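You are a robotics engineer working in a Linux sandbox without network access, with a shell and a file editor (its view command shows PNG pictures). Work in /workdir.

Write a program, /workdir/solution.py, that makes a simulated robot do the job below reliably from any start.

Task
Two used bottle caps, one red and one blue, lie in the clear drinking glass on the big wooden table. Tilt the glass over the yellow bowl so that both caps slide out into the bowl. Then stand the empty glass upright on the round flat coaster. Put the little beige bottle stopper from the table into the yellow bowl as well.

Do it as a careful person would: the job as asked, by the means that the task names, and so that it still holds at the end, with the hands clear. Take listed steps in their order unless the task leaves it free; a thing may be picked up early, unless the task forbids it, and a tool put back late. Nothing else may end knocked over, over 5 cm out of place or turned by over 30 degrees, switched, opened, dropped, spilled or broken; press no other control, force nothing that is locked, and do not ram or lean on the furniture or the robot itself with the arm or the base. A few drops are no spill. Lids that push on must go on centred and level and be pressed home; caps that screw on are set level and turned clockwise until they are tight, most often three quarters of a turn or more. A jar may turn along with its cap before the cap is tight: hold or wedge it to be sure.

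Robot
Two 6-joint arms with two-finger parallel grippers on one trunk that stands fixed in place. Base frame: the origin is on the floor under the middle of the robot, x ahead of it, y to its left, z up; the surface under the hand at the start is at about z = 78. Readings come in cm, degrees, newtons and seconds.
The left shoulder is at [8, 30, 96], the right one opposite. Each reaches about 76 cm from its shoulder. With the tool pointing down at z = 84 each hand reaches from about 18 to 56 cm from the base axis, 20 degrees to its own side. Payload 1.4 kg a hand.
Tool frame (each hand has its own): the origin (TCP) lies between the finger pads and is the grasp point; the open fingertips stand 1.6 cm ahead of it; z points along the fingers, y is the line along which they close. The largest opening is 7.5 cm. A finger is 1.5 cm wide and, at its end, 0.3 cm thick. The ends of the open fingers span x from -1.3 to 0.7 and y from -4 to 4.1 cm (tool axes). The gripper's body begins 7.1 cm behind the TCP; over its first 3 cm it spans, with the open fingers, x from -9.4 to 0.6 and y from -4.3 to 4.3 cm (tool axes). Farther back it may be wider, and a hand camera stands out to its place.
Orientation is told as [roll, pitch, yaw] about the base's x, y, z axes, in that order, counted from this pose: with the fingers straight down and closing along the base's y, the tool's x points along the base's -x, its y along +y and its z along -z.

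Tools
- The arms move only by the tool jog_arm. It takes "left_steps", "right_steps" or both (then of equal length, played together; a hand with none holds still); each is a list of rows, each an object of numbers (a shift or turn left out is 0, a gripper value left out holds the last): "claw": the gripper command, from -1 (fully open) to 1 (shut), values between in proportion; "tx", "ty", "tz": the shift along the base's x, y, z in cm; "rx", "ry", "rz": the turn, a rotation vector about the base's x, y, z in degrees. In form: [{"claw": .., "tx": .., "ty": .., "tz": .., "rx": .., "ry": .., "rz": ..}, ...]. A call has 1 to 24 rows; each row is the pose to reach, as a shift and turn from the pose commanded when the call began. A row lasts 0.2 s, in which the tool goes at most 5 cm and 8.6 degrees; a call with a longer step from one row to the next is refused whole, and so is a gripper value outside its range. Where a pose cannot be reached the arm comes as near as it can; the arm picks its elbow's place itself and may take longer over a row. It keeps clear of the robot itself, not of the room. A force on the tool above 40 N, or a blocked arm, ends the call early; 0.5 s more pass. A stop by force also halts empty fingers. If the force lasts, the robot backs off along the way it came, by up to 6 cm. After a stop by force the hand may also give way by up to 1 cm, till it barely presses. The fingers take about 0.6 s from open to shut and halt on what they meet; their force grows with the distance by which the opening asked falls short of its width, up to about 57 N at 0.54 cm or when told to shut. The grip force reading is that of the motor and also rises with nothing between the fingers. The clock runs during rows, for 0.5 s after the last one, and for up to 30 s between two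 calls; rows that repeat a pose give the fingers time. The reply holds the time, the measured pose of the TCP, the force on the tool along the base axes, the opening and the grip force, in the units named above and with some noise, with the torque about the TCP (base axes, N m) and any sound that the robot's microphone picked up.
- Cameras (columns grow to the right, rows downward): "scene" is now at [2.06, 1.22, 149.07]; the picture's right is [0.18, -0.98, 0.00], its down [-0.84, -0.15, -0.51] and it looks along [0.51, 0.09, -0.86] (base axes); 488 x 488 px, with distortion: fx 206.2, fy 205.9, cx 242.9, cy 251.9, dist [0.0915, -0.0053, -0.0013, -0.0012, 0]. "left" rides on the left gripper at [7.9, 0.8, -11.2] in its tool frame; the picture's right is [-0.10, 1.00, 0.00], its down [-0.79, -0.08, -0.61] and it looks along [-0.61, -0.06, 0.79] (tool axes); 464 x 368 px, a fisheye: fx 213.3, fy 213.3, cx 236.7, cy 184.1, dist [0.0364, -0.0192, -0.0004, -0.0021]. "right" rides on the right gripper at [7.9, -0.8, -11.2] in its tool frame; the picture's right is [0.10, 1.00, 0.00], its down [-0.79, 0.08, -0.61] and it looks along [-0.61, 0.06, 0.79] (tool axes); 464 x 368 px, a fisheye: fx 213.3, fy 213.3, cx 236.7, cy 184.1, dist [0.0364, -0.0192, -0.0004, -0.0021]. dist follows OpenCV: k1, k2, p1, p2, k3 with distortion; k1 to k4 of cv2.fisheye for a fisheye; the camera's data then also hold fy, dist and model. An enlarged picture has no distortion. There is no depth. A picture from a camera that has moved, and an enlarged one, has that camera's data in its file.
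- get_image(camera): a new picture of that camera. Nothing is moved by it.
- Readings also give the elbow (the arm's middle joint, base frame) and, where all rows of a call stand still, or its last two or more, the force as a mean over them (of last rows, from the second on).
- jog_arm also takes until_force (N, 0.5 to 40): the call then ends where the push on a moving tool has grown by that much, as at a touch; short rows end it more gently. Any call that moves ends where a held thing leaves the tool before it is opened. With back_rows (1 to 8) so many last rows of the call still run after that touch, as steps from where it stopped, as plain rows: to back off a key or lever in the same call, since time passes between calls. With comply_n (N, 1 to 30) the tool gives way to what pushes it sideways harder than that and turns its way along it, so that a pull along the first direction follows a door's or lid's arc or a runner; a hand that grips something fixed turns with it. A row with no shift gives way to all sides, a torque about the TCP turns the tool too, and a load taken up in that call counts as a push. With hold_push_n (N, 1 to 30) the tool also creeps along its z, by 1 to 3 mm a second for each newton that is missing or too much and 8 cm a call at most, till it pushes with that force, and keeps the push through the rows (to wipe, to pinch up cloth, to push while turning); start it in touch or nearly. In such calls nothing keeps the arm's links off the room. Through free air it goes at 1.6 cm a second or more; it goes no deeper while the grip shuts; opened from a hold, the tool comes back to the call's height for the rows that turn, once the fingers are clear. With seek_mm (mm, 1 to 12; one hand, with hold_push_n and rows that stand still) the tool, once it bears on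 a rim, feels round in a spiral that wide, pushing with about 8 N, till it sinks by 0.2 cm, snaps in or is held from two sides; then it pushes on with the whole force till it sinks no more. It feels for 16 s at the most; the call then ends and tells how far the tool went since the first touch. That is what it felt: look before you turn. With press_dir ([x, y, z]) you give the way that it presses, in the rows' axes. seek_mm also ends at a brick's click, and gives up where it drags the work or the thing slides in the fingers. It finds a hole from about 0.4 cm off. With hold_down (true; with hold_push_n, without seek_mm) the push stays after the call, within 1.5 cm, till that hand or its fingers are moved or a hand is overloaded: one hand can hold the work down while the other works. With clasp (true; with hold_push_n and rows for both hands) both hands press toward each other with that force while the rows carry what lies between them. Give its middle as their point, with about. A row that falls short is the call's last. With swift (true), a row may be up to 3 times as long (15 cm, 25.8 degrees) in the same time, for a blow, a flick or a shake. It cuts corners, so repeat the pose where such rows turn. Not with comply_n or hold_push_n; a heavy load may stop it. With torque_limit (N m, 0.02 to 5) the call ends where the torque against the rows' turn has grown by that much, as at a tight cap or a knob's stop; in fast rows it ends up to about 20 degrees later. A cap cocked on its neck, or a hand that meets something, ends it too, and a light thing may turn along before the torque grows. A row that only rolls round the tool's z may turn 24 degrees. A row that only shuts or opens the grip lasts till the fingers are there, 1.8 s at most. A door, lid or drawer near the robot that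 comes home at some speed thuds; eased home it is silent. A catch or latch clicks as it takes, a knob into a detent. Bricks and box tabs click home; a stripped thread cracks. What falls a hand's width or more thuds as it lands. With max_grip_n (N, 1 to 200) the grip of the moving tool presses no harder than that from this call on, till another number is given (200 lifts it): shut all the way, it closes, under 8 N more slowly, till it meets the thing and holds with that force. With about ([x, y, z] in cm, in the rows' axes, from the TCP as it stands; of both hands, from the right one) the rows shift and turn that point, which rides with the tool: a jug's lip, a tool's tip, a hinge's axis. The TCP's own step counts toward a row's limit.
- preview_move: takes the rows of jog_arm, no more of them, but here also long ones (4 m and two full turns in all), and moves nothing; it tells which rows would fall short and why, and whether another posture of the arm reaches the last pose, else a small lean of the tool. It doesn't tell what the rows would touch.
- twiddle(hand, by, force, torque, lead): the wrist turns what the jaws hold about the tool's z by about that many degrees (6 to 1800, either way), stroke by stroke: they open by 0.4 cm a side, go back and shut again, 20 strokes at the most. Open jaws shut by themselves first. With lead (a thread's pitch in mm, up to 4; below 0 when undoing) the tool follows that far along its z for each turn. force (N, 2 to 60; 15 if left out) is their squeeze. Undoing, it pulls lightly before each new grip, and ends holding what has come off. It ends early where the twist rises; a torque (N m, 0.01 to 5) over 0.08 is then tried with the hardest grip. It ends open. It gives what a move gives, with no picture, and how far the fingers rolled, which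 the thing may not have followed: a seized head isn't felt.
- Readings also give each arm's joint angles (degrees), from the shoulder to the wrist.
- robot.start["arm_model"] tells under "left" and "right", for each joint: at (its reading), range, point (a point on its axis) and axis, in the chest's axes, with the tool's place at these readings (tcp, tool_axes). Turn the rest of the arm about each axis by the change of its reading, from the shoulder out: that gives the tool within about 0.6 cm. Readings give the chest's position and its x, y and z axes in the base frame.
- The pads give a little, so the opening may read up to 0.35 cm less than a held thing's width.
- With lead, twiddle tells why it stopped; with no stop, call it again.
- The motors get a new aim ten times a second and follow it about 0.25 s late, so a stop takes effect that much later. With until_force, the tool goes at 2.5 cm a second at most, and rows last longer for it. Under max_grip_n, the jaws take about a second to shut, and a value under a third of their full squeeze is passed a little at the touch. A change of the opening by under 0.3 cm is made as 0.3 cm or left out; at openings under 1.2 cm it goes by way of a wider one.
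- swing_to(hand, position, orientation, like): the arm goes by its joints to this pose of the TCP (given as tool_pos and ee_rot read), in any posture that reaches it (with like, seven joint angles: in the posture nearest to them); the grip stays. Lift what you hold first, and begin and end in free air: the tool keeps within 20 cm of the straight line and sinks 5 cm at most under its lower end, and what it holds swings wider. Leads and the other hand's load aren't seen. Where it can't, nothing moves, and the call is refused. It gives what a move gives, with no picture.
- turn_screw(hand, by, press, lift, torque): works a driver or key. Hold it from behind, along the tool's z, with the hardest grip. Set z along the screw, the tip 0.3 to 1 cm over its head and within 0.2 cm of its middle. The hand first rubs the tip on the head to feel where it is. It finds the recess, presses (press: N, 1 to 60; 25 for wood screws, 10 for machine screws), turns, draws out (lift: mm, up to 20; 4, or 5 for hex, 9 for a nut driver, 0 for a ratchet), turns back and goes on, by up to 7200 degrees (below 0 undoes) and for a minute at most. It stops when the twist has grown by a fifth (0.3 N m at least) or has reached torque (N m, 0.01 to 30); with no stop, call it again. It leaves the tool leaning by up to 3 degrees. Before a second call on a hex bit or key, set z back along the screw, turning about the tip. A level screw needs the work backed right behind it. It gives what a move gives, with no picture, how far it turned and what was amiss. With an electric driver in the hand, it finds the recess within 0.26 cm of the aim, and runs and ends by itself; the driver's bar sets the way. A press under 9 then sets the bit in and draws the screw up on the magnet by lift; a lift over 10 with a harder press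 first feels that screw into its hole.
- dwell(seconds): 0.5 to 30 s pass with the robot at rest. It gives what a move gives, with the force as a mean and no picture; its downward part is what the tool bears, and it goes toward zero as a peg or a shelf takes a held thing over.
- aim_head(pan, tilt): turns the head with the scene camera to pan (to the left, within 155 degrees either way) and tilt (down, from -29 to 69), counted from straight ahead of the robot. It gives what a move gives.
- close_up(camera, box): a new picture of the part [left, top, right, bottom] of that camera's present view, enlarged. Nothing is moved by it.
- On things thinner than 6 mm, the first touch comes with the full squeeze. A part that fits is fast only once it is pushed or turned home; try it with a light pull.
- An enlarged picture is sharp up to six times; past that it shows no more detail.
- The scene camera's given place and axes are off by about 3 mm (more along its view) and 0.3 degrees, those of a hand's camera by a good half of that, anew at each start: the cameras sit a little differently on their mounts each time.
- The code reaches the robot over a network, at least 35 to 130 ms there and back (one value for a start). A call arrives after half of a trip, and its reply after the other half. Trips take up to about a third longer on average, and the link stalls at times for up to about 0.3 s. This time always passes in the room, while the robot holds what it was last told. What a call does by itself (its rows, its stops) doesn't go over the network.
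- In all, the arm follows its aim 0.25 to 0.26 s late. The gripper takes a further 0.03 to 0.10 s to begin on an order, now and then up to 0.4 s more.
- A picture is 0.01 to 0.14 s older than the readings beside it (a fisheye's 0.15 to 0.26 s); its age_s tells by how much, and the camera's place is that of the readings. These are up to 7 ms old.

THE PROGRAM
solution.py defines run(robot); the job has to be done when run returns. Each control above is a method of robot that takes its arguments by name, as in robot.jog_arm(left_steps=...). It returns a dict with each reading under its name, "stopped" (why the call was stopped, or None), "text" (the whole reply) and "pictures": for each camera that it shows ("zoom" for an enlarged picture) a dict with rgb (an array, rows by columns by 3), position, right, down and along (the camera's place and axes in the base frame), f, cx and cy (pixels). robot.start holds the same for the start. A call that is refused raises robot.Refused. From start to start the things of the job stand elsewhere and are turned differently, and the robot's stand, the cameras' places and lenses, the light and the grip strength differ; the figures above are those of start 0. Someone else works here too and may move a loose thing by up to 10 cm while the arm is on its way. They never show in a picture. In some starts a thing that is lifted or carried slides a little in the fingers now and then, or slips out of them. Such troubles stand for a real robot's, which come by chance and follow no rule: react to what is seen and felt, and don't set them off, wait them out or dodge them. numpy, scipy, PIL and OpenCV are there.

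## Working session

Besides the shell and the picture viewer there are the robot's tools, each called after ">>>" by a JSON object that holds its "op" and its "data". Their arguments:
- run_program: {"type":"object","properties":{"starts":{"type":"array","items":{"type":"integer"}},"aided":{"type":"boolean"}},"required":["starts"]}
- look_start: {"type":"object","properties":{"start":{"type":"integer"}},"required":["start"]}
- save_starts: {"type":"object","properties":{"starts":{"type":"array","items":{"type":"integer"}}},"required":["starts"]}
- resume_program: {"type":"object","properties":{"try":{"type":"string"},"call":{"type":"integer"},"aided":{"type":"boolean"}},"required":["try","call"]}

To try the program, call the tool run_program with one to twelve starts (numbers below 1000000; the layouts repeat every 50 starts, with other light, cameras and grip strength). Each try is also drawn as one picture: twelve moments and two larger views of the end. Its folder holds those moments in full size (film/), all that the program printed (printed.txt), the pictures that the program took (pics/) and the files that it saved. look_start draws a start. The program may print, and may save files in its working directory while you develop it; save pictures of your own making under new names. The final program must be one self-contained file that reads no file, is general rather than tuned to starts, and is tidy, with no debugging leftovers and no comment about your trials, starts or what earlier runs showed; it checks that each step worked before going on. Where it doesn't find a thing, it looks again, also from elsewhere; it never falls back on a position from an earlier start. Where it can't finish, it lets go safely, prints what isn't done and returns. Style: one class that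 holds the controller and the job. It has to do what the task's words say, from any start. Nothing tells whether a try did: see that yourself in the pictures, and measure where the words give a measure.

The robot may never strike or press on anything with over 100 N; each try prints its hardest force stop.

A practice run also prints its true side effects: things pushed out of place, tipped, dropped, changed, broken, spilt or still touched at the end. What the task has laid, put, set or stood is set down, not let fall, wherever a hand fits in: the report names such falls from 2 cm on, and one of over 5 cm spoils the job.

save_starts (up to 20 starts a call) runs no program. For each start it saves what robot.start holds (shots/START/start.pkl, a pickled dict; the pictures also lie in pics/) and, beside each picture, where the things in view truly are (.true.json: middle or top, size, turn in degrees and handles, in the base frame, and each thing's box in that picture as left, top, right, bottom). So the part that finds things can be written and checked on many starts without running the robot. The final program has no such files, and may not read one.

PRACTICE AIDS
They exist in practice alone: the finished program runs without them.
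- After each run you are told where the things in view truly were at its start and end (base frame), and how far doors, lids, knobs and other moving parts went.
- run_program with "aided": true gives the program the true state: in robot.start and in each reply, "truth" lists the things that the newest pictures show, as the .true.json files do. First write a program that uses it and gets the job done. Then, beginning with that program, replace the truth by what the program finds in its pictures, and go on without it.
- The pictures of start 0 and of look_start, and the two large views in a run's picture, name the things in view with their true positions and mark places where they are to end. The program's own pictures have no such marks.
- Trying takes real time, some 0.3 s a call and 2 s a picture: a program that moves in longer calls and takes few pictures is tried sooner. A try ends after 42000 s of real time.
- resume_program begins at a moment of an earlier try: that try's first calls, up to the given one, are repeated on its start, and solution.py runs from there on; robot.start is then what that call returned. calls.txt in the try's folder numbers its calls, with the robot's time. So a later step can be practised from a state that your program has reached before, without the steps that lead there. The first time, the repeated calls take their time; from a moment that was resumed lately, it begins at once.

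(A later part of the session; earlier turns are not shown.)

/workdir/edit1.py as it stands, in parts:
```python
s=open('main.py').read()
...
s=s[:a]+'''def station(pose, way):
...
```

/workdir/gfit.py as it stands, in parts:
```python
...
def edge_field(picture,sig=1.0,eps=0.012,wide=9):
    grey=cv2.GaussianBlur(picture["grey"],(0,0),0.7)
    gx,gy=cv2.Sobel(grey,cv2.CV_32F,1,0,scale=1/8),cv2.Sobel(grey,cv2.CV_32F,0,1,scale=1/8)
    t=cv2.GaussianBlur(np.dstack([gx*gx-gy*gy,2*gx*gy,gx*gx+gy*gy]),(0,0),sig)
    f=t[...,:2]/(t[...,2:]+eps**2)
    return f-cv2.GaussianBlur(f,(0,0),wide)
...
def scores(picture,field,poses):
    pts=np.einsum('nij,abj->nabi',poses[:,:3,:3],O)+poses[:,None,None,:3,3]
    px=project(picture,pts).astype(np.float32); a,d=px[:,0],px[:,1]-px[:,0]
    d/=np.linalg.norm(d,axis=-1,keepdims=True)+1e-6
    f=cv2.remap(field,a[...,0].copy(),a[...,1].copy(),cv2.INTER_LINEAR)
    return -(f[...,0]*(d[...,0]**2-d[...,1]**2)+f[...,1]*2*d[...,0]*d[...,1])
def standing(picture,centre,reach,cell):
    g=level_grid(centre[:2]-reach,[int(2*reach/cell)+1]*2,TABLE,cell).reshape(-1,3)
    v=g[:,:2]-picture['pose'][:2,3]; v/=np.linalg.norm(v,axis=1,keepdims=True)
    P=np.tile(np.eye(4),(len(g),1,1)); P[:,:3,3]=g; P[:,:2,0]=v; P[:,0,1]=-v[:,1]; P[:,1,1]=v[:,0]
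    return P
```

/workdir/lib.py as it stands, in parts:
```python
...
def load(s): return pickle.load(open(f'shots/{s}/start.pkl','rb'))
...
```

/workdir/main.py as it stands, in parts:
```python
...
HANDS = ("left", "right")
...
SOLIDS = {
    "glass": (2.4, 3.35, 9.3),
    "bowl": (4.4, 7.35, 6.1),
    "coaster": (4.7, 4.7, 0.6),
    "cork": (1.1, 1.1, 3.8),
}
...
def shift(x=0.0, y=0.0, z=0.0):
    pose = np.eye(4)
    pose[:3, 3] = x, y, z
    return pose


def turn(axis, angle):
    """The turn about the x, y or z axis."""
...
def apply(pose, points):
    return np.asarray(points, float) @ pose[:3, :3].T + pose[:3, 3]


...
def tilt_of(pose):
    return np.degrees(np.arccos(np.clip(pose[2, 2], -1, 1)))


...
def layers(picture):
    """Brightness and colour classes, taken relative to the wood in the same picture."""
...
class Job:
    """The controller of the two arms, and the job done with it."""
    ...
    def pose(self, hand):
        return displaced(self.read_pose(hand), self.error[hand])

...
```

```bash
cd /workdir && nproc && cat > t18.py <<'E'
import pickle,time,sys
from gfit import *
np.set_printoptions(linewidth=220,suppress=True,precision=2)
D=[x for x in pickle.load(open('gd.pkl','rb')) if x['held'] is None]
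def ridge_field(picture,sig=1.0,eps=0.01,wide=9,sm=0.7):
    g=cv2.GaussianBlur(picture["grey"],(0,0),sig)
    xx,yy,xy=[cv2.Sobel(g,cv2.CV_32F,a,b,scale=.25) for a,b in((2,0),(0,2),(1,1))]
    t=cv2.GaussianBlur(np.dstack([(xx-yy)*(xx+yy),2*xy*(xx+yy),xx*xx+yy*yy+2*xy*xy]),(0,0),sm)
    f=t[...,:2]/(t[...,2:]+eps**2)
    return f-cv2.GaussianBlur(f,(0,0),wide)
def wall(dr,Z):
    def w(z,s):
        r=np.interp(z,[0.5,4.2,9.3],[2.5,2.93,3.25])+dr; return [-0.15*r,s*0.99*r,z]
    return [(w(z,s),w(z+.1,s)) for s in(-1,1) for z in Z]
def ring(r,z,A): return [([r*np.cos(a),r*np.sin(a),z],[r*np.cos(a+.03),r*np.sin(a+.03),z]) for a in np.radians(A)]
groups={}
for dr in np.arange(-.6,.65,.1):
    groups[f'lo{dr:.1f}']=wall(dr,np.linspace(.6,4,12)); groups[f'hi{dr:.1f}']=wall(dr,np.linspace(4.5,8.8,12))
for dz in np.arange(-.4,.45,.1):
    groups[f'near{dz:.1f}']=ring(3.27,9.3+dz,np.linspace(120,240,14)); groups[f'far{dz:.1f}']=ring(3.27,9.3+dz,np.linspace(-60,60,14)); groups[f'side{dz:.1f}']=ring(3.27+dz,9.3,np.r_[60:121:12,240:301:12])
for z in np.arange(-.4,1.3,.15):
    groups[f'bn{z:.2f}']=ring(2.45,z,np.linspace(110,250,14)); groups[f'bf{z:.2f}']=ring(2.3,z,np.linspace(-70,70,14))
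import gfit
gfit.O=np.array([e for g in groups.values() for e in g]).transpose(1,0,2); idx=np.cumsum([0]+[len(g) for g in groups.values()])
R={}
for x in D:
    p=x['pic']; p.update(layers(p)); eye=p['pose'][:3,3]; d=np.hypot(*(x['true']-eye)[:2]); key=0 if eye[2]>88 else 1 if d>20 else 2 if d>15.5 else 3
    P=standing(p,x['true'],0,1)
    R.setdefault(key,[]).append([np.add.reduceat(scores(p,f,P)[0],idx[:-1])/np.diff(idx) for f in (edge_field(p,.7,.008),ridge_field(p,.9,.006))])
names=list(groups)
for pre in('lo','hi','near','far','side','bn','bf'):
    I=[i for i,n in enumerate(names) if n.startswith(pre)]; print(pre,[names[i][len(pre):] for i in I][::len(I)-1])
    for f in(0,1):
        for k in (0,2,3): print('   ','ER'[f],k,(np.median(np.array(R[k])[:,f][:,I],0)*100).astype(int))
E
time python t18.py
```

```text
2
lo ['-0.6', '0.6']
    E 0 [ 27  33  45  48  46  49  49  39  19  -2 -19 -24 -20]
    E 2 [ 11  28  38  41  44  50  51  42  18 -15 -37 -39 -34]
    E 3 [  1  18  29  31  31  37  43  33   5 -22 -30 -25 -19]
    R 0 [ 20  32  42  51  59  57  47  32  20   9  -3 -14 -20]
    R 2 [ 13  26  36  45  50  53  48  38  22   0 -29 -36 -35]
    R 3 [  4  14  24  32  41  45  42  31   9 -14 -29 -29 -21]
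hi ['-0.6', '0.6']
    E 0 [ 34  46  53  58  58  55  62  57  45  23  -2 -25 -31]
    E 2 [ 13  23  27  30  32  33  36  31  19  -5 -27 -27 -26]
    E 3 [-3  6 14 26 29 27 27 20  5 -7 -3  6 12]
    R 0 [ 29  43  54  60  64  66  62  54  42  24  11 -11 -26]
    R 2 [ 12  22  26  30  32  35  33  23  13   2 -18 -25 -29]
    R 3 [ 1  9 19 23 27 26 24 20 11  1  4  9 14]
near ['-0.4', '0.4']
    E 0 [-20  -1  18  24  25  25  19   7  -8]
    E 2 [-23 -17   8  28  36  46  43  26   9]
    E 3 [-3 -1 13 31 27 25 22  8 -9]
    R 0 [-3 14 21 27 33 29 18 10  4]
    R 2 [-19 -11  14  31  37  39  39  34  12]
    R 3 [-2  5 24 29 29 24 17  8 -5]
far ['-0.4', '0.4']
    E 0 [-1  2  4  3  7 12 20 25 17]
    E 2 [-21 -19  -1  20  33  37  36  31  19]
    E 3 [-6 -2  5 29 42 46 49 43 34]
    R 0 [ 6 10  8 10 15 16 13 17 17]
    R 2 [-20 -14   4  16  30  35  26  27  25]
    R 3 [-10  -4  13  31  43  51  50  48  42]
side ['-0.4', '0.4']
    E 0 [23 26 29 30 34 38 38 34 21]
    E 2 [20 22 20 16 12 11  4  0 -9]
    E 3 [31 35 34 35 29 17  7 -1 -9]
    R 0 [15 23 26 30 27 20 20 20 21]
    R 2 [15  7 10 13  9  6  3 -2 -8]
    R 3 [26 28 31 30 23 16 14  8 -2]
bn ['-0.40', '1.25']
    E 0 [ 28  21  23  20  20  11   9  17  17  12   0 -17]
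    E 2 [  1  11  14  16   7  10   1  10  19   3 -17 -16]
    E 3 [ -5   3  15  19   4   8   6  17  26   0 -22 -19]
    R 0 [15 19 20 21 24 28 34 33 27 14 10 -3]
    R 2 [ -3   8  17  11  12  10   8  17  16   9 -15 -12]
    R 3 [-10   1  17  13  12  11  11  19  19   6 -21 -16]
bf ['-0.40', '1.25']
    E 0 [ -5  -1   0   5  16  29  34  32  19   1 -11 -17]
    E 2 [  3  -4  -6 -14 -17  -7  17  26   5 -10  -9  -4]
    E 3 [  3  -3  -7 -18 -24  -7  21  29   7  -5  -8 -10]
    R 0 [ 5  5  6  7 16 13 15  8  0 -2 -1 -3]
    R 2 [  3   0 -15 -18 -12   1  10  21   9  -4  -9 -13]
    R 3 [  3  -1  -7 -20 -25  -2  14  25   8  -1  -9  -9]
real	0m3.879s
user	0m3.643s
sys	0m0.351s
```

```bash
cd /workdir && cat > t19.py <<'E'
import pickle,time,sys
from gfit import *
import gfit
exec(open('t18.py').read().split("groups={}")[0].split("D=[")[1].split('\n',1)[1])
np.set_printoptions(linewidth=220,suppress=True,precision=2)
D=[x for x in pickle.load(open('gd.pkl','rb')) if x['held'] is None]
G={}
for nm,dr in(('in',-.25),('on',0),('out',.4)):
    for h,Z in(('lo',np.linspace(.6,4,7)),('hi',np.linspace(4.6,8.8,7))):
        w=wall(dr,Z); G[nm+h+'L']=w[:7]; G[nm+h+'R']=w[7:]
for nm,dz in(('on',.07),('dn',-.33),('up',.47)):
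    G['near'+nm]=ring(3.27,9.3+dz,np.linspace(115,245,10)); G['far'+nm]=ring(3.27,9.38+dz,np.linspace(-65,65,10))
G['side']=ring(3.25,9.35,np.r_[70:111:20,250:291:20])
for nm,z in(('b0',-.02),('b8',.78),('b12',1.2),('b-',-.45)): G[nm]=ring(2.45,z,np.linspace(110,250,8))
G['bf6']=ring(2.3,.62,np.linspace(-70,70,8))
gfit.O=np.array([e for g in G.values() for e in g]).transpose(1,0,2); idx=np.cumsum([0]+[len(g) for g in G.values()])
out=[]
for x in D:
    p=x['pic']; p.update(layers(p)); eye=p['pose'][:3,3]; d=np.hypot(*(x['true']-eye)[:2]); key=0 if eye[2]>88 else 1 if d>20 else 2 if d>15.5 else 3
    P=standing(p,x['true']+[.07,.05,0],10,.2); P=P[np.linalg.norm(P[:,:2,3]-eye[:2],axis=1)>11]
    F=np.stack([np.add.reduceat(scores(p,f,P),idx[:-1],axis=1)/np.diff(idx) for f in (edge_field(p,.7,.008,20),ridge_field(p,.9,.006,20))],1)
    v=(x['true']-eye)[:2]/d; e=P[:,:2,3]-x['true'][:2]
    out.append((key,F.astype(np.float16),np.c_[e@v,e@[-v[1],v[0]]],x['run'],x['k']))
pickle.dump((list(G),out),open('gf.pkl','wb'))
E
time python t19.py; cat > t20.py <<'E'
import pickle,numpy as np
np.set_printoptions(linewidth=220,suppress=True,precision=2)
names,out=pickle.load(open('gf.pkl','rb')); I={n:i for i,n in enumerate(names)}
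def ev(title,fn,show=False):
    R={}
    for key,F,e,run,k in out:
        F=F.astype(np.float32); s=fn(lambda n,f=None:(F[:,:,I[n]].mean(1) if f is None else F[:,f,I[n]])); d=np.linalg.norm(e,axis=1); i=np.argmax(np.where(d<2,s,-9))
        R.setdefault(key,[]).append((s[i],s[d>2].max(),abs(e[i,0]),abs(e[i,1]),s[(abs(e[:,1])>1)|(d>3)].max()))
        if show and (s[i]<s[d>2].max()+.03 or d[i]>1): print('    ',key,run,k,np.array(R[key][-1]),e[i],e[np.argmax(np.where(d>2,s,-9))])
    print(title)
    for k in range(4):
        r=np.array(R[k]); print(' ',k,'true',np.sort(r[:,0])[[0,1,len(r)//2]],'false',np.sort(r[:,1])[[len(r)//2,-2,-1]],'lost',(r[:,0]<r[:,1]).sum(),(r[:,0]<r[:,4]).sum(),'depth',np.sort(r[:,2])[[len(r)//2,-2,-1]],'lat',np.sort(r[:,3])[[-2,-1]])
def wl(g,s,f=None): return sum((g('in'+h+s,f)+g('on'+h+s,f))/2-g('out'+h+s,f) for h in('lo','hi'))/2
def rim(g,f=None): return sum(g(a+'on',f)-(g(a+'dn',f)+g(a+'up',f))/2 for a in('near','far'))/2
def base(g,f=None): return (g('b0',f)+g('b8',f)-g('b12',f)-g('b-',f))/2
ev('walls',lambda g:(wl(g,'L')+wl(g,'R'))/2)
ev('minwalls',lambda g:np.minimum(wl(g,'L'),wl(g,'R')))
ev('walls+rim',lambda g:(wl(g,'L')+wl(g,'R')+rim(g))/3)
ev('min+rim+base',lambda g:(2*np.minimum(wl(g,'L'),wl(g,'R'))+rim(g)+base(g))/4)
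ev('min+rim+base E',lambda g:(2*np.minimum(wl(g,'L',0),wl(g,'R',0))+rim(g,0)+base(g,0))/4)
ev('min+rim+base R',lambda g:(2*np.minimum(wl(g,'L',1),wl(g,'R',1))+rim(g,1)+base(g,1))/4)
ev('min+rim+base+side',lambda g:(2*np.minimum(wl(g,'L'),wl(g,'R'))+rim(g)+base(g)+g('side')/2+g('bf6')/2)/4,True)
E
python t20.py
```

```text
walls
  0 true [0.49 0.62 0.83] false [0.6  0.79 0.84] lost 0 0 depth [0.91 1.2  1.3 ] lat [0.2 0.2]
  1 true [0.48 0.53 0.9 ] false [0.74 0.86 0.92] lost 2 1 depth [1.08 1.92 1.97] lat [0.1  0.11]
  2 true [0.58 0.7  0.89] false [0.61 0.76 0.79] lost 0 0 depth [0.53 1.15 1.33] lat [0.12 0.16]
  3 true [0.56 0.58 0.69] false [0.58 0.69 0.71] lost 3 3 depth [0.57 1.36 1.36] lat [0.24 0.34]
minwalls
  0 true [0.46 0.47 0.75] false [0.47 0.74 0.81] lost 0 0 depth [0.85 1.3  1.36] lat [0.19 0.2 ]
  1 true [0.45 0.46 0.8 ] false [0.61 0.8  0.84] lost 3 1 depth [1.24 1.81 1.86] lat [0.14 0.23]
  2 true [0.56 0.6  0.78] false [0.43 0.57 0.57] lost 0 0 depth [0.58 1.13 1.15] lat [0.16 0.19]
  3 true [0.29 0.4  0.55] false [0.44 0.53 0.57] lost 3 3 depth [0.57 1.64 1.64] lat [0.24 0.3 ]
walls+rim
  0 true [0.37 0.41 0.61] false [0.4  0.48 0.59] lost 0 0 depth [0.76 1.08 1.17] lat [0.15 0.16]
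  1 true [0.42 0.46 0.68] false [0.52 0.63 0.68] lost 0 0 depth [0.86 1.86 1.92] lat [0.16 0.16]
  2 true [0.54 0.54 0.74] false [0.43 0.54 0.55] lost 0 0 depth [0.33 0.81 0.96] lat [0.11 0.21]
  3 true [0.39 0.42 0.54] false [0.39 0.46 0.47] lost 1 1 depth [0.27 0.79 1.12] lat [0.22 0.24]
min+rim+base
  0 true [0.28 0.3  0.47] false [0.21 0.33 0.37] lost 0 0 depth [0.57 1.07 1.14] lat [0.18 0.18]
  1 true [0.31 0.32 0.5 ] false [0.38 0.46 0.52] lost 2 0 depth [0.69 1.64 1.86] lat [0.16 0.16]
  2 true [0.36 0.36 0.55] false [0.25 0.3  0.3 ] lost 0 0 depth [0.17 0.55 0.6 ] lat [0.14 0.21]
  3 true [0.24 0.25 0.43] false [0.25 0.3  0.3 ] lost 0 0 depth [0.14 1.64 1.72] lat [0.22 0.28]
min+rim+base E
  0 true [0.33 0.35 0.5 ] false [0.24 0.37 0.37] lost 0 0 depth [0.55 1.14 1.36] lat [0.19 0.21]
  1 true [0.3  0.34 0.52] false [0.37 0.47 0.53] lost 2 1 depth [0.69 1.86 1.92] lat [0.16 0.17]
  2 true [0.35 0.37 0.61] false [0.28 0.35 0.37] lost 1 1 depth [0.14 0.6  0.81] lat [0.14 0.14]
  3 true [0.2  0.22 0.41] false [0.27 0.37 0.4 ] lost 3 2 depth [0.15 1.64 1.72] lat [0.25 0.28]
min+rim+base R
  0 true [0.27 0.28 0.43] false [0.2  0.37 0.38] lost 0 0 depth [0.63 1.3  1.3 ] lat [0.2  0.23]
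  1 true [0.29 0.31 0.46] false [0.38 0.5  0.51] lost 1 0 depth [1.08 1.8  1.86] lat [0.11 0.11]
  2 true [0.36 0.36 0.54] false [0.24 0.27 0.33] lost 0 0 depth [0.35 0.63 0.77] lat [0.16 0.21]
  3 true [0.27 0.28 0.47] false [0.24 0.31 0.34] lost 0 0 depth [0.19 1.72 1.92] lat [0.24 0.28]
     1 009_start10 13 [0.35 0.36 1.41 0.05 0.25] [-1.41  0.05] [-2.3  -0.08]
     0 009_start14 65 [0.35 0.21 1.16 0.1  0.21] [1.16 0.1 ] [ 9.08 -1.38]
     1 009_start14 68 [0.31 0.36 0.55 0.03 0.36] [-0.55  0.03] [-9.    1.32]
     1 009_start5 67 [0.69 0.53 1.36 0.05 0.26] [-1.36  0.05] [-2.08  0.07]
     3 009_start7 20 [0.22 0.23 1.72 0.22 0.23] [-1.72 -0.22] [-3.7   4.11]
     1 009_start7 71 [0.39 0.39 1.92 0.07 0.25] [-1.92 -0.07] [-2.2  -0.04]
     3 009_start7 77 [0.31 0.19 1.64 0.09 0.18] [-1.64 -0.09] [-2.08 -0.17]
     1 008_start0 67 [0.6  0.39 1.36 0.05 0.22] [-1.36  0.05] [-2.08  0.07]
min+rim+base+side
  0 true [0.3  0.35 0.52] false [0.22 0.36 0.37] lost 0 0 depth [0.55 0.92 1.16] lat [0.18 0.21]
  1 true [0.31 0.33 0.48] false [0.33 0.42 0.53] lost 2 1 depth [0.61 1.41 1.92] lat [0.12 0.16]
  2 true [0.36 0.39 0.6 ] false [0.27 0.31 0.31] lost 0 0 depth [0.17 0.6  0.99] lat [0.14 0.19]
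  3 true [0.22 0.3  0.48] false [0.26 0.31 0.31] lost 1 1 depth [0.13 1.64 1.72] lat [0.22 0.28]
real	3m1.160s
user	2m39.304s
sys	0m22.213s
```

```bash
cd /workdir && cat > slide.py <<'E'
import sys,pickle,types,glob
from main import *
np.set_printoptions(linewidth=200,suppress=True,precision=1)
for d in sorted(glob.glob(f'runs/{sys.argv[1]}_*'),key=lambda x:int(x.split('start')[-1])):
    log=pickle.load(open(d+'/log.pkl','rb')); J=Job(types.SimpleNamespace(start=log[0][1])); T={};off=None;o=[]
    for k,(n,r,st) in enumerate(log[:-1]):
        for t in r.get('truth',[]): T[t['name'].split()[-1]]=t
        if off is None and 'glass' in r.get('job',{}).get('places',{}): off=np.r_[r['job']['places']['glass'][:2]-T['glass']['centre'][:2],0]
        if n in HANDS and r['job']['held'][n]:
            nm=r['job']['held'][n]; j=log[k+1][1]['job']; J.state=st; J.error=j['error']; G=J.pose(n)@j['hold'][n]; t=T[nm]
            e=G[:3,:3].T@(t['centre']+off-apply(G,[0,0,SOLIDS[nm][2]/2]))
            o.append(f"{k}{n[0]}{nm[0]} {e[0]:.1f},{e[2]:.1f} t{t['tilt']-tilt_of(G):.0f}{'*' if tilt_of(G)>30 else ''} |")
    print(d.split('start')[-1],*o)
E
python slide.py 009
```

```text
3 25lg 0.1,0.1 t-2* | 28lg 0.1,0.2 t-2* | 30lg 0.1,0.2 t-2* | 39lg 0.1,0.1 t-3* | 42lg 0.1,0.2 t-3 | 44lg 0.1,0.1 t-2 | 45lg 0.1,0.1 t-2 | 88lc 0.1,0.1 t-1 | 90lc 0.1,0.1 t-0 | 91lc 0.1,0.1 t-0 |
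4 24lg 0.3,0.3 t-3* | 27lg 0.1,0.3 t-3* | 29lg 0.2,0.4 t-3* | 39lg 0.3,0.3 t-3* | 42lg 0.3,0.2 t-1 | 83rg 0.4,0.1 t1 | 85rg 0.4,0.0 t1 | 86rg 0.4,0.0 t1 | 119lc -0.1,-0.2 t-0 | 121lc -0.1,-0.1 t0 | 122lc -0.1,-0.1 t0 |
5 23lg -0.1,0.0 t-1* | 26lg -0.2,0.0 t-1* | 28lg -0.1,-0.0 t-1* | 36lg -0.1,0.0 t-0* | 39lg 0.0,0.1 t-0 | 77rg 0.2,0.0 t1 | 79rg 0.2,0.1 t-0 | 80rg 0.1,0.1 t-0 | 113lc 0.1,0.1 t1 | 115lc 0.1,0.1 t-0 | 116lc 0.1,0.1 t-0 |
6 22lg -0.1,0.0 t0* | 24lg -0.1,-0.0 t0* | 26lg -0.1,-0.0 t0* | 36lg -0.2,0.0 t0* | 38lg 0.0,0.1 t0 | 40lg 0.0,0.1 t0 | 41lg 0.0,0.1 t0 | 79lc -0.0,0.1 t0 | 81lc 0.0,0.0 t-0 | 82lc 0.0,0.0 t-0 |
7 25lg -0.1,0.1 t0* | 27lg -0.1,0.0 t-0* | 28lg -0.1,0.1 t-0* | 37lg -0.1,0.1 t-0* | 40lg 0.1,0.0 t-1 | 82rg 0.0,0.1 t0 | 84rg 0.0,0.1 t-0 | 85rg 0.0,0.1 t-0 | 118lc -0.1,0.1 t-0 | 120lc -0.1,0.1 t0 | 122lc -0.1,0.1 t0 |
8 23lg 0.0,0.0 t-0* | 26lg 0.0,0.0 t-1* | 28lg 0.1,0.0 t0* | 37lg 0.1,0.0 t-1* | 40lg 0.0,0.1 t-1 | 84rg -0.0,0.0 t1 | 86rg -0.1,-0.0 t-0 | 87rg -0.1,-0.0 t-0 | 123lc 0.2,0.0 t-0 | 125lc 0.2,-0.0 t0 | 126lc 0.2,-0.0 t0 |
9 25lg 0.0,0.2 t-0* | 28lg 0.1,0.3 t0* | 30lg 0.0,0.3 t0* | 39lg 0.0,0.2 t-0* | 42lg 0.1,0.1 t-1 | 84rg -0.1,-0.1 t0 | 86rg -0.2,0.0 t0 | 87rg -0.2,0.0 t0 | 131lc 0.4,0.4 t0 | 133lc 0.3,0.4 t0 | 134lc 0.3,0.4 t0 |
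10 23lg 0.1,0.1 t1* | 25lg 0.1,0.1 t1* | 27lg 0.1,0.1 t1* | 35lg 0.1,0.1 t0* | 37lg -0.1,-0.0 t-0 | 39lg -0.3,0.1 t-0 | 40lg -0.3,0.1 t-0 | 83lc 0.3,0.0 t-0 | 85lc 0.3,0.1 t-0 | 86lc 0.3,0.1 t-0 |
11 23lg 0.2,0.2 t-0* | 26lg 0.1,0.2 t-1* | 28lg 0.1,0.2 t-1* | 37lg 0.2,0.3 t-1* | 40lg 0.1,0.2 t-1 | 89rg -0.2,0.2 t0 | 91rg -0.1,0.1 t-0 | 92rg -0.1,0.2 t0 | 130lc 0.0,-0.2 t0 | 132lc 0.0,-0.3 t0 | 133lc 0.0,-0.3 t0 |
12 25lg -0.2,0.0 t-0* | 27lg -0.2,-0.0 t-1* | 29lg -0.1,-0.0 t-1* | 38lg -0.1,0.0 t-1* | 40lg 0.1,0.0 t1 | 42lg 0.2,0.5 t1 | 43lg 0.1,0.3 t-0 | 80lc -0.0,-0.1 t-0 | 82lc -0.1,-0.0 t0 | 83lc -0.1,-0.0 t0 |
13 24lg -0.0,0.1 t-1* | 26lg -0.0,0.2 t-1* | 28lg -0.0,0.2 t-1* | 36lg 0.1,0.1 t-2* | 40lg 0.2,-0.1 t-1 | 79rg -0.0,0.0 t-0 | 81rg -0.1,0.0 t-0 | 82rg -0.1,0.0 t-0 | 117lc 0.0,0.2 t-0 | 119lc 0.0,0.0 t-1 | 120lc 0.0,0.0 t-1 |
14 23lg 0.6,-1.0 t-10* | 25lg 0.7,-1.1 t-10* | 27lg 0.6,-1.1 t-10* | 36lg 0.4,-0.9 t-8* | 39lg 0.7,-0.9 t5 | 41lg 0.6,-0.9 t6 | 42lg 0.6,-0.9 t6 | 79rg -0.3,0.5 t2 | 81rg -0.2,0.6 t1 | 82rg -0.2,0.6 t1 | 118lc -0.1,-0.0 t-0 | 120lc -0.1,-0.5 t-1 | 121lc -0.1,-0.4 t-1 |
```

```bash
cd /workdir && python - <<'E'
import pickle
for s,h,ks in((11,'right',range(83,100)),(14,'right',range(75,90)),(14,'left',range(18,45)),(4,'right',range(79,90)),(13,'left',range(19,40))):
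    log=pickle.load(open(f'runs/009_start{s}/log.pkl','rb')); o=[]
    for k in ks:
        r=log[k][1]
        if h+'_finger_gap' in r: o.append(f"{k}:{r[h+'_finger_gap']}/{r[h+'_finger_force']:.0f}")
    print(s,*o)
E
cat > t21.py <<'E'
import pickle,time,sys
from gfit import *
import gfit
exec(open('t18.py').read().split("groups={}")[0].split("D=[")[1].split('\n',1)[1])
np.set_printoptions(linewidth=220,suppress=True,precision=2)
D=[x for x in pickle.load(open('gd.pkl','rb')) if x['held']=='glass']
G={}
for nm,dr in(('in',-.25),('on',0),('out',.4)):
    w=wall(dr,np.linspace(.6,8.8,10)); G[nm+'L']=w[:10]; G[nm+'R']=w[10:]
for nm,dz in(('on',.07),('dn',-.33),('up',.47)):
    G['near'+nm]=ring(3.27,9.3+dz,np.linspace(115,245,10)); G['far'+nm]=ring(3.27,9.38+dz,np.linspace(-65,65,10))
G['side']=ring(3.25,9.35,np.r_[70:111:20,250:291:20])
for nm,z in(('b0',-.02),('b8',.78),('b12',1.2),('b-',-.45)): G[nm]=ring(2.45,z,np.linspace(110,250,8))
G['bf6']=ring(2.3,.62,np.linspace(-70,70,8))
gfit.O=np.array([e for g in G.values() for e in g]).transpose(1,0,2); idx=np.cumsum([0]+[len(g) for g in G.values()])
C=np.array(list(itertools.product(np.arange(-1.8,1.9,.3),np.arange(-2,2.1,.2),range(-21,22,3))))
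M=np.array([shift(x,0,z+4.65)@turn('y',a)@shift(z=-4.65) for x,z,a in C]); out=[]
for x in D:
    p=x['pic']; p.update(layers(p)); G0=x['tool']@x['hold']; P=G0@M
    F=np.stack([np.add.reduceat(scores(p,f,P),idx[:-1],axis=1)/np.diff(idx) for f in (edge_field(p,.7,.008,20),ridge_field(p,.9,.006,20))],1)
    t=x['T']; e=G0[:3,:3].T@(t['centre']+np.r_[x['off'],0]-apply(G0,[0,0,4.65]))
    out.append((F.astype(np.float16),e,t['tilt']-tilt_of(G0),tilt_of(G0),x['run'],x['k'],P[:,2,2]))
pickle.dump((list(G),C,out),open('hf.pkl','wb'))
E
time python t21.py; cat > t22.py <<'E'
import pickle,numpy as np
np.set_printoptions(linewidth=220,suppress=True,precision=2)
names,C,out=pickle.load(open('hf.pkl','rb')); I={n:i for i,n in enumerate(names)}
def ev(title,fn,pr=0,show=False):
    R=[]
    for F,e,dt,t0,run,k,cz in out:
        F=F.astype(np.float32); s=fn(lambda n,f=None:(F[:,:,I[n]].mean(1) if f is None else F[:,f,I[n]]))
        s2=s-pr*(np.hypot(C[:,0],C[:,1])+abs(C[:,2])/10); i=s2.argmax(); z=np.abs(C).sum(1).argmin()
        R.append([C[i,0]-e[0],C[i,1]-e[2],np.degrees(np.arccos(cz[i]))-t0-dt])
        if show and ('t14' in run or abs(np.array(R[-1])/[.6,.5,5]).max()>1): print('   ',run,k,C[i],s[i].round(2),s[z].round(2),'true',e,round(dt),round(t0))
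    R=abs(np.array(R)); print(title,pr,np.median(R,0),np.percentile(R,90,0),R.max(0))
def wl(g,s,f=None): return (g('in'+s,f)+g('on'+s,f))/2-g('out'+s,f)
def rim(g,f=None,A=('near','far')): return sum(g(a+'on',f)-(g(a+'dn',f)+g(a+'up',f))/2 for a in A)/len(A)
def base(g,f=None): return (g('b0',f)+g('b8',f)-g('b12',f)-g('b-',f))/2
for pr in(0,.05):
    ev('walls+rim',lambda g:(wl(g,'L')+wl(g,'R')+rim(g))/3,pr)
    ev('walls+rim+base',lambda g:(wl(g,'L')+wl(g,'R')+rim(g)+base(g))/4,pr)
    ev('walls+near+base',lambda g:(wl(g,'L')+wl(g,'R')+rim(g,None,['near'])+base(g))/4,pr)
    ev('walls+near+base R',lambda g:(wl(g,'L',1)+wl(g,'R',1)+rim(g,1,['near'])+base(g,1))/4,pr)
    ev('walls+near+base+side',lambda g:(wl(g,'L')+wl(g,'R')+rim(g,None,['near'])+base(g)+g('side')/2+g('bf6')/2)/4,pr,pr>0)
E
python t22.py
```

```text
11 83:7.5/0 84:7.5/0 85:6.08/33 86:6.08/33 87:5.88/30 88:5.88/29 90:5.88/29 93:5.88/29 94:5.88/29 95:5.88/30 96:5.88/29 97:5.88/29 98:5.88/29 99:5.88/29
14 76:6.09/33 77:6.09/33 78:5.95/32 80:5.84/32 83:5.84/32 84:5.84/32 85:5.84/32 86:5.84/32 87:5.84/32 88:5.84/32 89:5.84/32
14 19:5.88/33 20:5.88/32 22:5.98/32 24:5.98/32 28:5.98/32 29:5.98/32 30:5.98/32 31:5.98/32 32:5.98/32 33:5.98/32 34:5.95/30 35:5.95/30 37:5.95/30 38:5.95/31 40:5.95/31 43:5.95/30 44:5.95/31
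4 80:6.26/37 81:6.26/37 82:6.16/31 84:6.16/31 87:6.16/31 88:6.16/32 89:6.16/31
13 20:6.29/37 21:6.29/36 23:6.29/36 25:6.29/37 29:6.21/32 30:6.21/32 31:6.21/31 32:6.21/32 33:6.21/31 34:6.21/32 35:6.21/32 37:6.21/32 38:6.21/32 39:6.21/31
walls+rim 0 [0.62 0.43 2.52] [ 1.33  1.06 12.08] [ 1.93  2.09 21.14]
walls+rim+base 0 [0.68 0.29 2.91] [ 1.54  0.64 11.43] [ 1.93  1.89 21.14]
walls+near+base 0 [0.81 0.29 4.02] [1.23 0.57 9.76] [ 1.93  2.11 16.25]
walls+near+base R 0 [0.81 0.39 3.44] [ 1.4   0.67 11.93] [ 2.09  2.76 25.91]
walls+near+base+side 0 [0.47 0.25 3.01] [ 1.23  0.56 13.58] [ 1.64  2.03 22.3 ]
walls+rim 0.05 [0.44 0.36 1.91] [1.06 0.66 5.78] [ 1.63  2.09 13.01]
walls+rim+base 0.05 [0.32 0.16 0.95] [1.03 0.52 5.78] [ 1.57  1.49 12.97]
walls+near+base 0.05 [0.42 0.21 2.18] [1.04 0.54 7.62] [ 1.54  1.48 16.25]
walls+near+base R 0.05 [0.48 0.24 2.41] [1.16 0.57 6.62] [ 1.54  1.49 12.97]
    009_start10 25 [-0.3 -0.  -9. ] 0.54 0.32 true [ 0.07 -0.27  0.06] 1 72
    009_start10 27 [-0.6 -0.4  0. ] 0.5 0.29 true [ 0.06 -0.22  0.06] 1 72
    009_start10 35 [-0.6 -0.2 -6. ] 0.44 0.31 true [ 0.09 -0.17  0.08] 0 59
    009_start11 26 [-1.2  0.4  0. ] 0.37 0.2 true [ 0.05 -0.32  0.23] -1 72
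    009_start11 28 [ 0. -0. 12.] 0.34 0.14 true [ 0.13 -0.37  0.21] -1 72
    009_start11 37 [ -0.6   0.4 -21. ] 0.42 0.17 true [ 0.21 -0.32  0.25] -1 58
    009_start11 40 [-0.9  0.4  0. ] 0.43 0.24 true [ 0.08 -0.22  0.25] -1 5
    009_start12 42 [-0.3 -0.  -3. ] 0.44 0.4 true [ 0.17 -0.1   0.51] 1 3
    009_start14 23 [-0.6 -0.4  0. ] 0.46 0.26 true [ 0.59  0.18 -0.96] -10 56
    009_start14 25 [-0.6 -0.4  0. ] 0.32 0.09 true [ 0.67  0.32 -1.09] -10 71
    009_start14 27 [-0.6 -0.6  6. ] 0.39 0.11 true [ 0.64  0.25 -1.08] -10 71
    009_start14 36 [-0.3 -0.6 -3. ] 0.59 0.21 true [ 0.42  0.01 -0.93] -8 58
    009_start14 39 [ 0.9 -1.  -3. ] 0.52 0.24 true [ 0.73 -0.13 -0.89] 5 3
    009_start14 41 [-0.3 -0.4 -3. ] 0.43 0.2 true [ 0.63 -0.07 -0.87] 6 2
    009_start14 42 [ 0.  -0.6  0. ] 0.42 0.18 true [ 0.62 -0.07 -0.87] 6 2
    009_start14 79 [-0.3  0.2 -6. ] 0.48 0.27 true [-0.3  -0.15  0.49] 2 1
    009_start14 81 [ 0. -0. -3.] 0.41 0.36 true [-0.24 -0.15  0.57] 1 3
    009_start14 82 [-0.3  0.2 -3. ] 0.43 0.38 true [-0.24 -0.16  0.57] 1 3
    009_start3 25 [-0.9  0.4  0. ] 0.58 0.36 true [ 0.13 -0.25  0.12] -2 62
    009_start3 28 [-0.9  0.4  0. ] 0.56 0.22 true [ 0.13 -0.25  0.16] -2 71
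    009_start3 30 [-0.9  0.4  0. ] 0.51 0.2 true [ 0.12 -0.25  0.15] -2 71
    009_start3 39 [-0.9  0.2  0. ] 0.56 0.41 true [ 0.14 -0.22  0.14] -3 58
    009_start3 42 [-0.9  0.4  3. ] 0.45 0.3 true [ 0.08 -0.22  0.22] -3 8
    009_start3 44 [-0.6  0.4  0. ] 0.45 0.32 true [ 0.15 -0.27  0.11] -2 2
    009_start3 45 [-0.6  0.4  0. ] 0.44 0.31 true [ 0.14 -0.27  0.13] -2 2
    009_start4 24 [ 0.3 -0.2  9. ] 0.42 0.24 true [ 0.29 -0.4   0.29] -3 58
    009_start4 27 [-0.9  0.4  3. ] 0.48 0.21 true [ 0.12 -0.36  0.29] -3 72
    009_start4 29 [-0.9  0.4  3. ] 0.46 0.21 true [ 0.15 -0.36  0.38] -3 72
    009_start4 42 [-0.9  0.4  0. ] 0.43 0.09 true [ 0.25 -0.27  0.21] -1 4
    009_start4 83 [-0.3 -0.4 -3. ] 0.52 0.32 true [0.38 0.06 0.08] 1 6
    009_start4 85 [-0.3 -0.4  0. ] 0.52 0.39 true [0.38 0.12 0.05] 1 3
    009_start6 38 [-0.9 -0.4 -6. ] 0.46 0.38 true [ 0.05 -0.07  0.14] 0 3
    009_start7 25 [-0.9 -0.4 -6. ] 0.45 0.37 true [-0.07  0.01  0.05] 0 56
    009_start8 23 [-0.6  0.4  0. ] 0.5 0.36 true [ 0.04 -0.12  0.02] 0 59
    009_start9 84 [-0.9 -0.4 -6. ] 0.35 0.22 true [-0.11  0.25 -0.06] 0 3
    009_start9 87 [-0.9 -0.2 -6. ] 0.44 0.28 true [-0.24  0.24  0.03] 0 3
    008_start0 25 [-1.2  0.4  0. ] 0.48 0.38 true [-0.04 -0.19 -0.07] 0 64
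    008_start0 78 [ -1.2   0.4 -12. ] 0.56 0.35 true [ 0.09 -0.01  0.01] 0 5
walls+near+base+side 0.05 [0.18 0.16 0.97] [1.03 0.46 5.78] [ 1.29  0.69 16.25]
real	1m12.729s
user	1m8.320s
sys	0m4.712s
```

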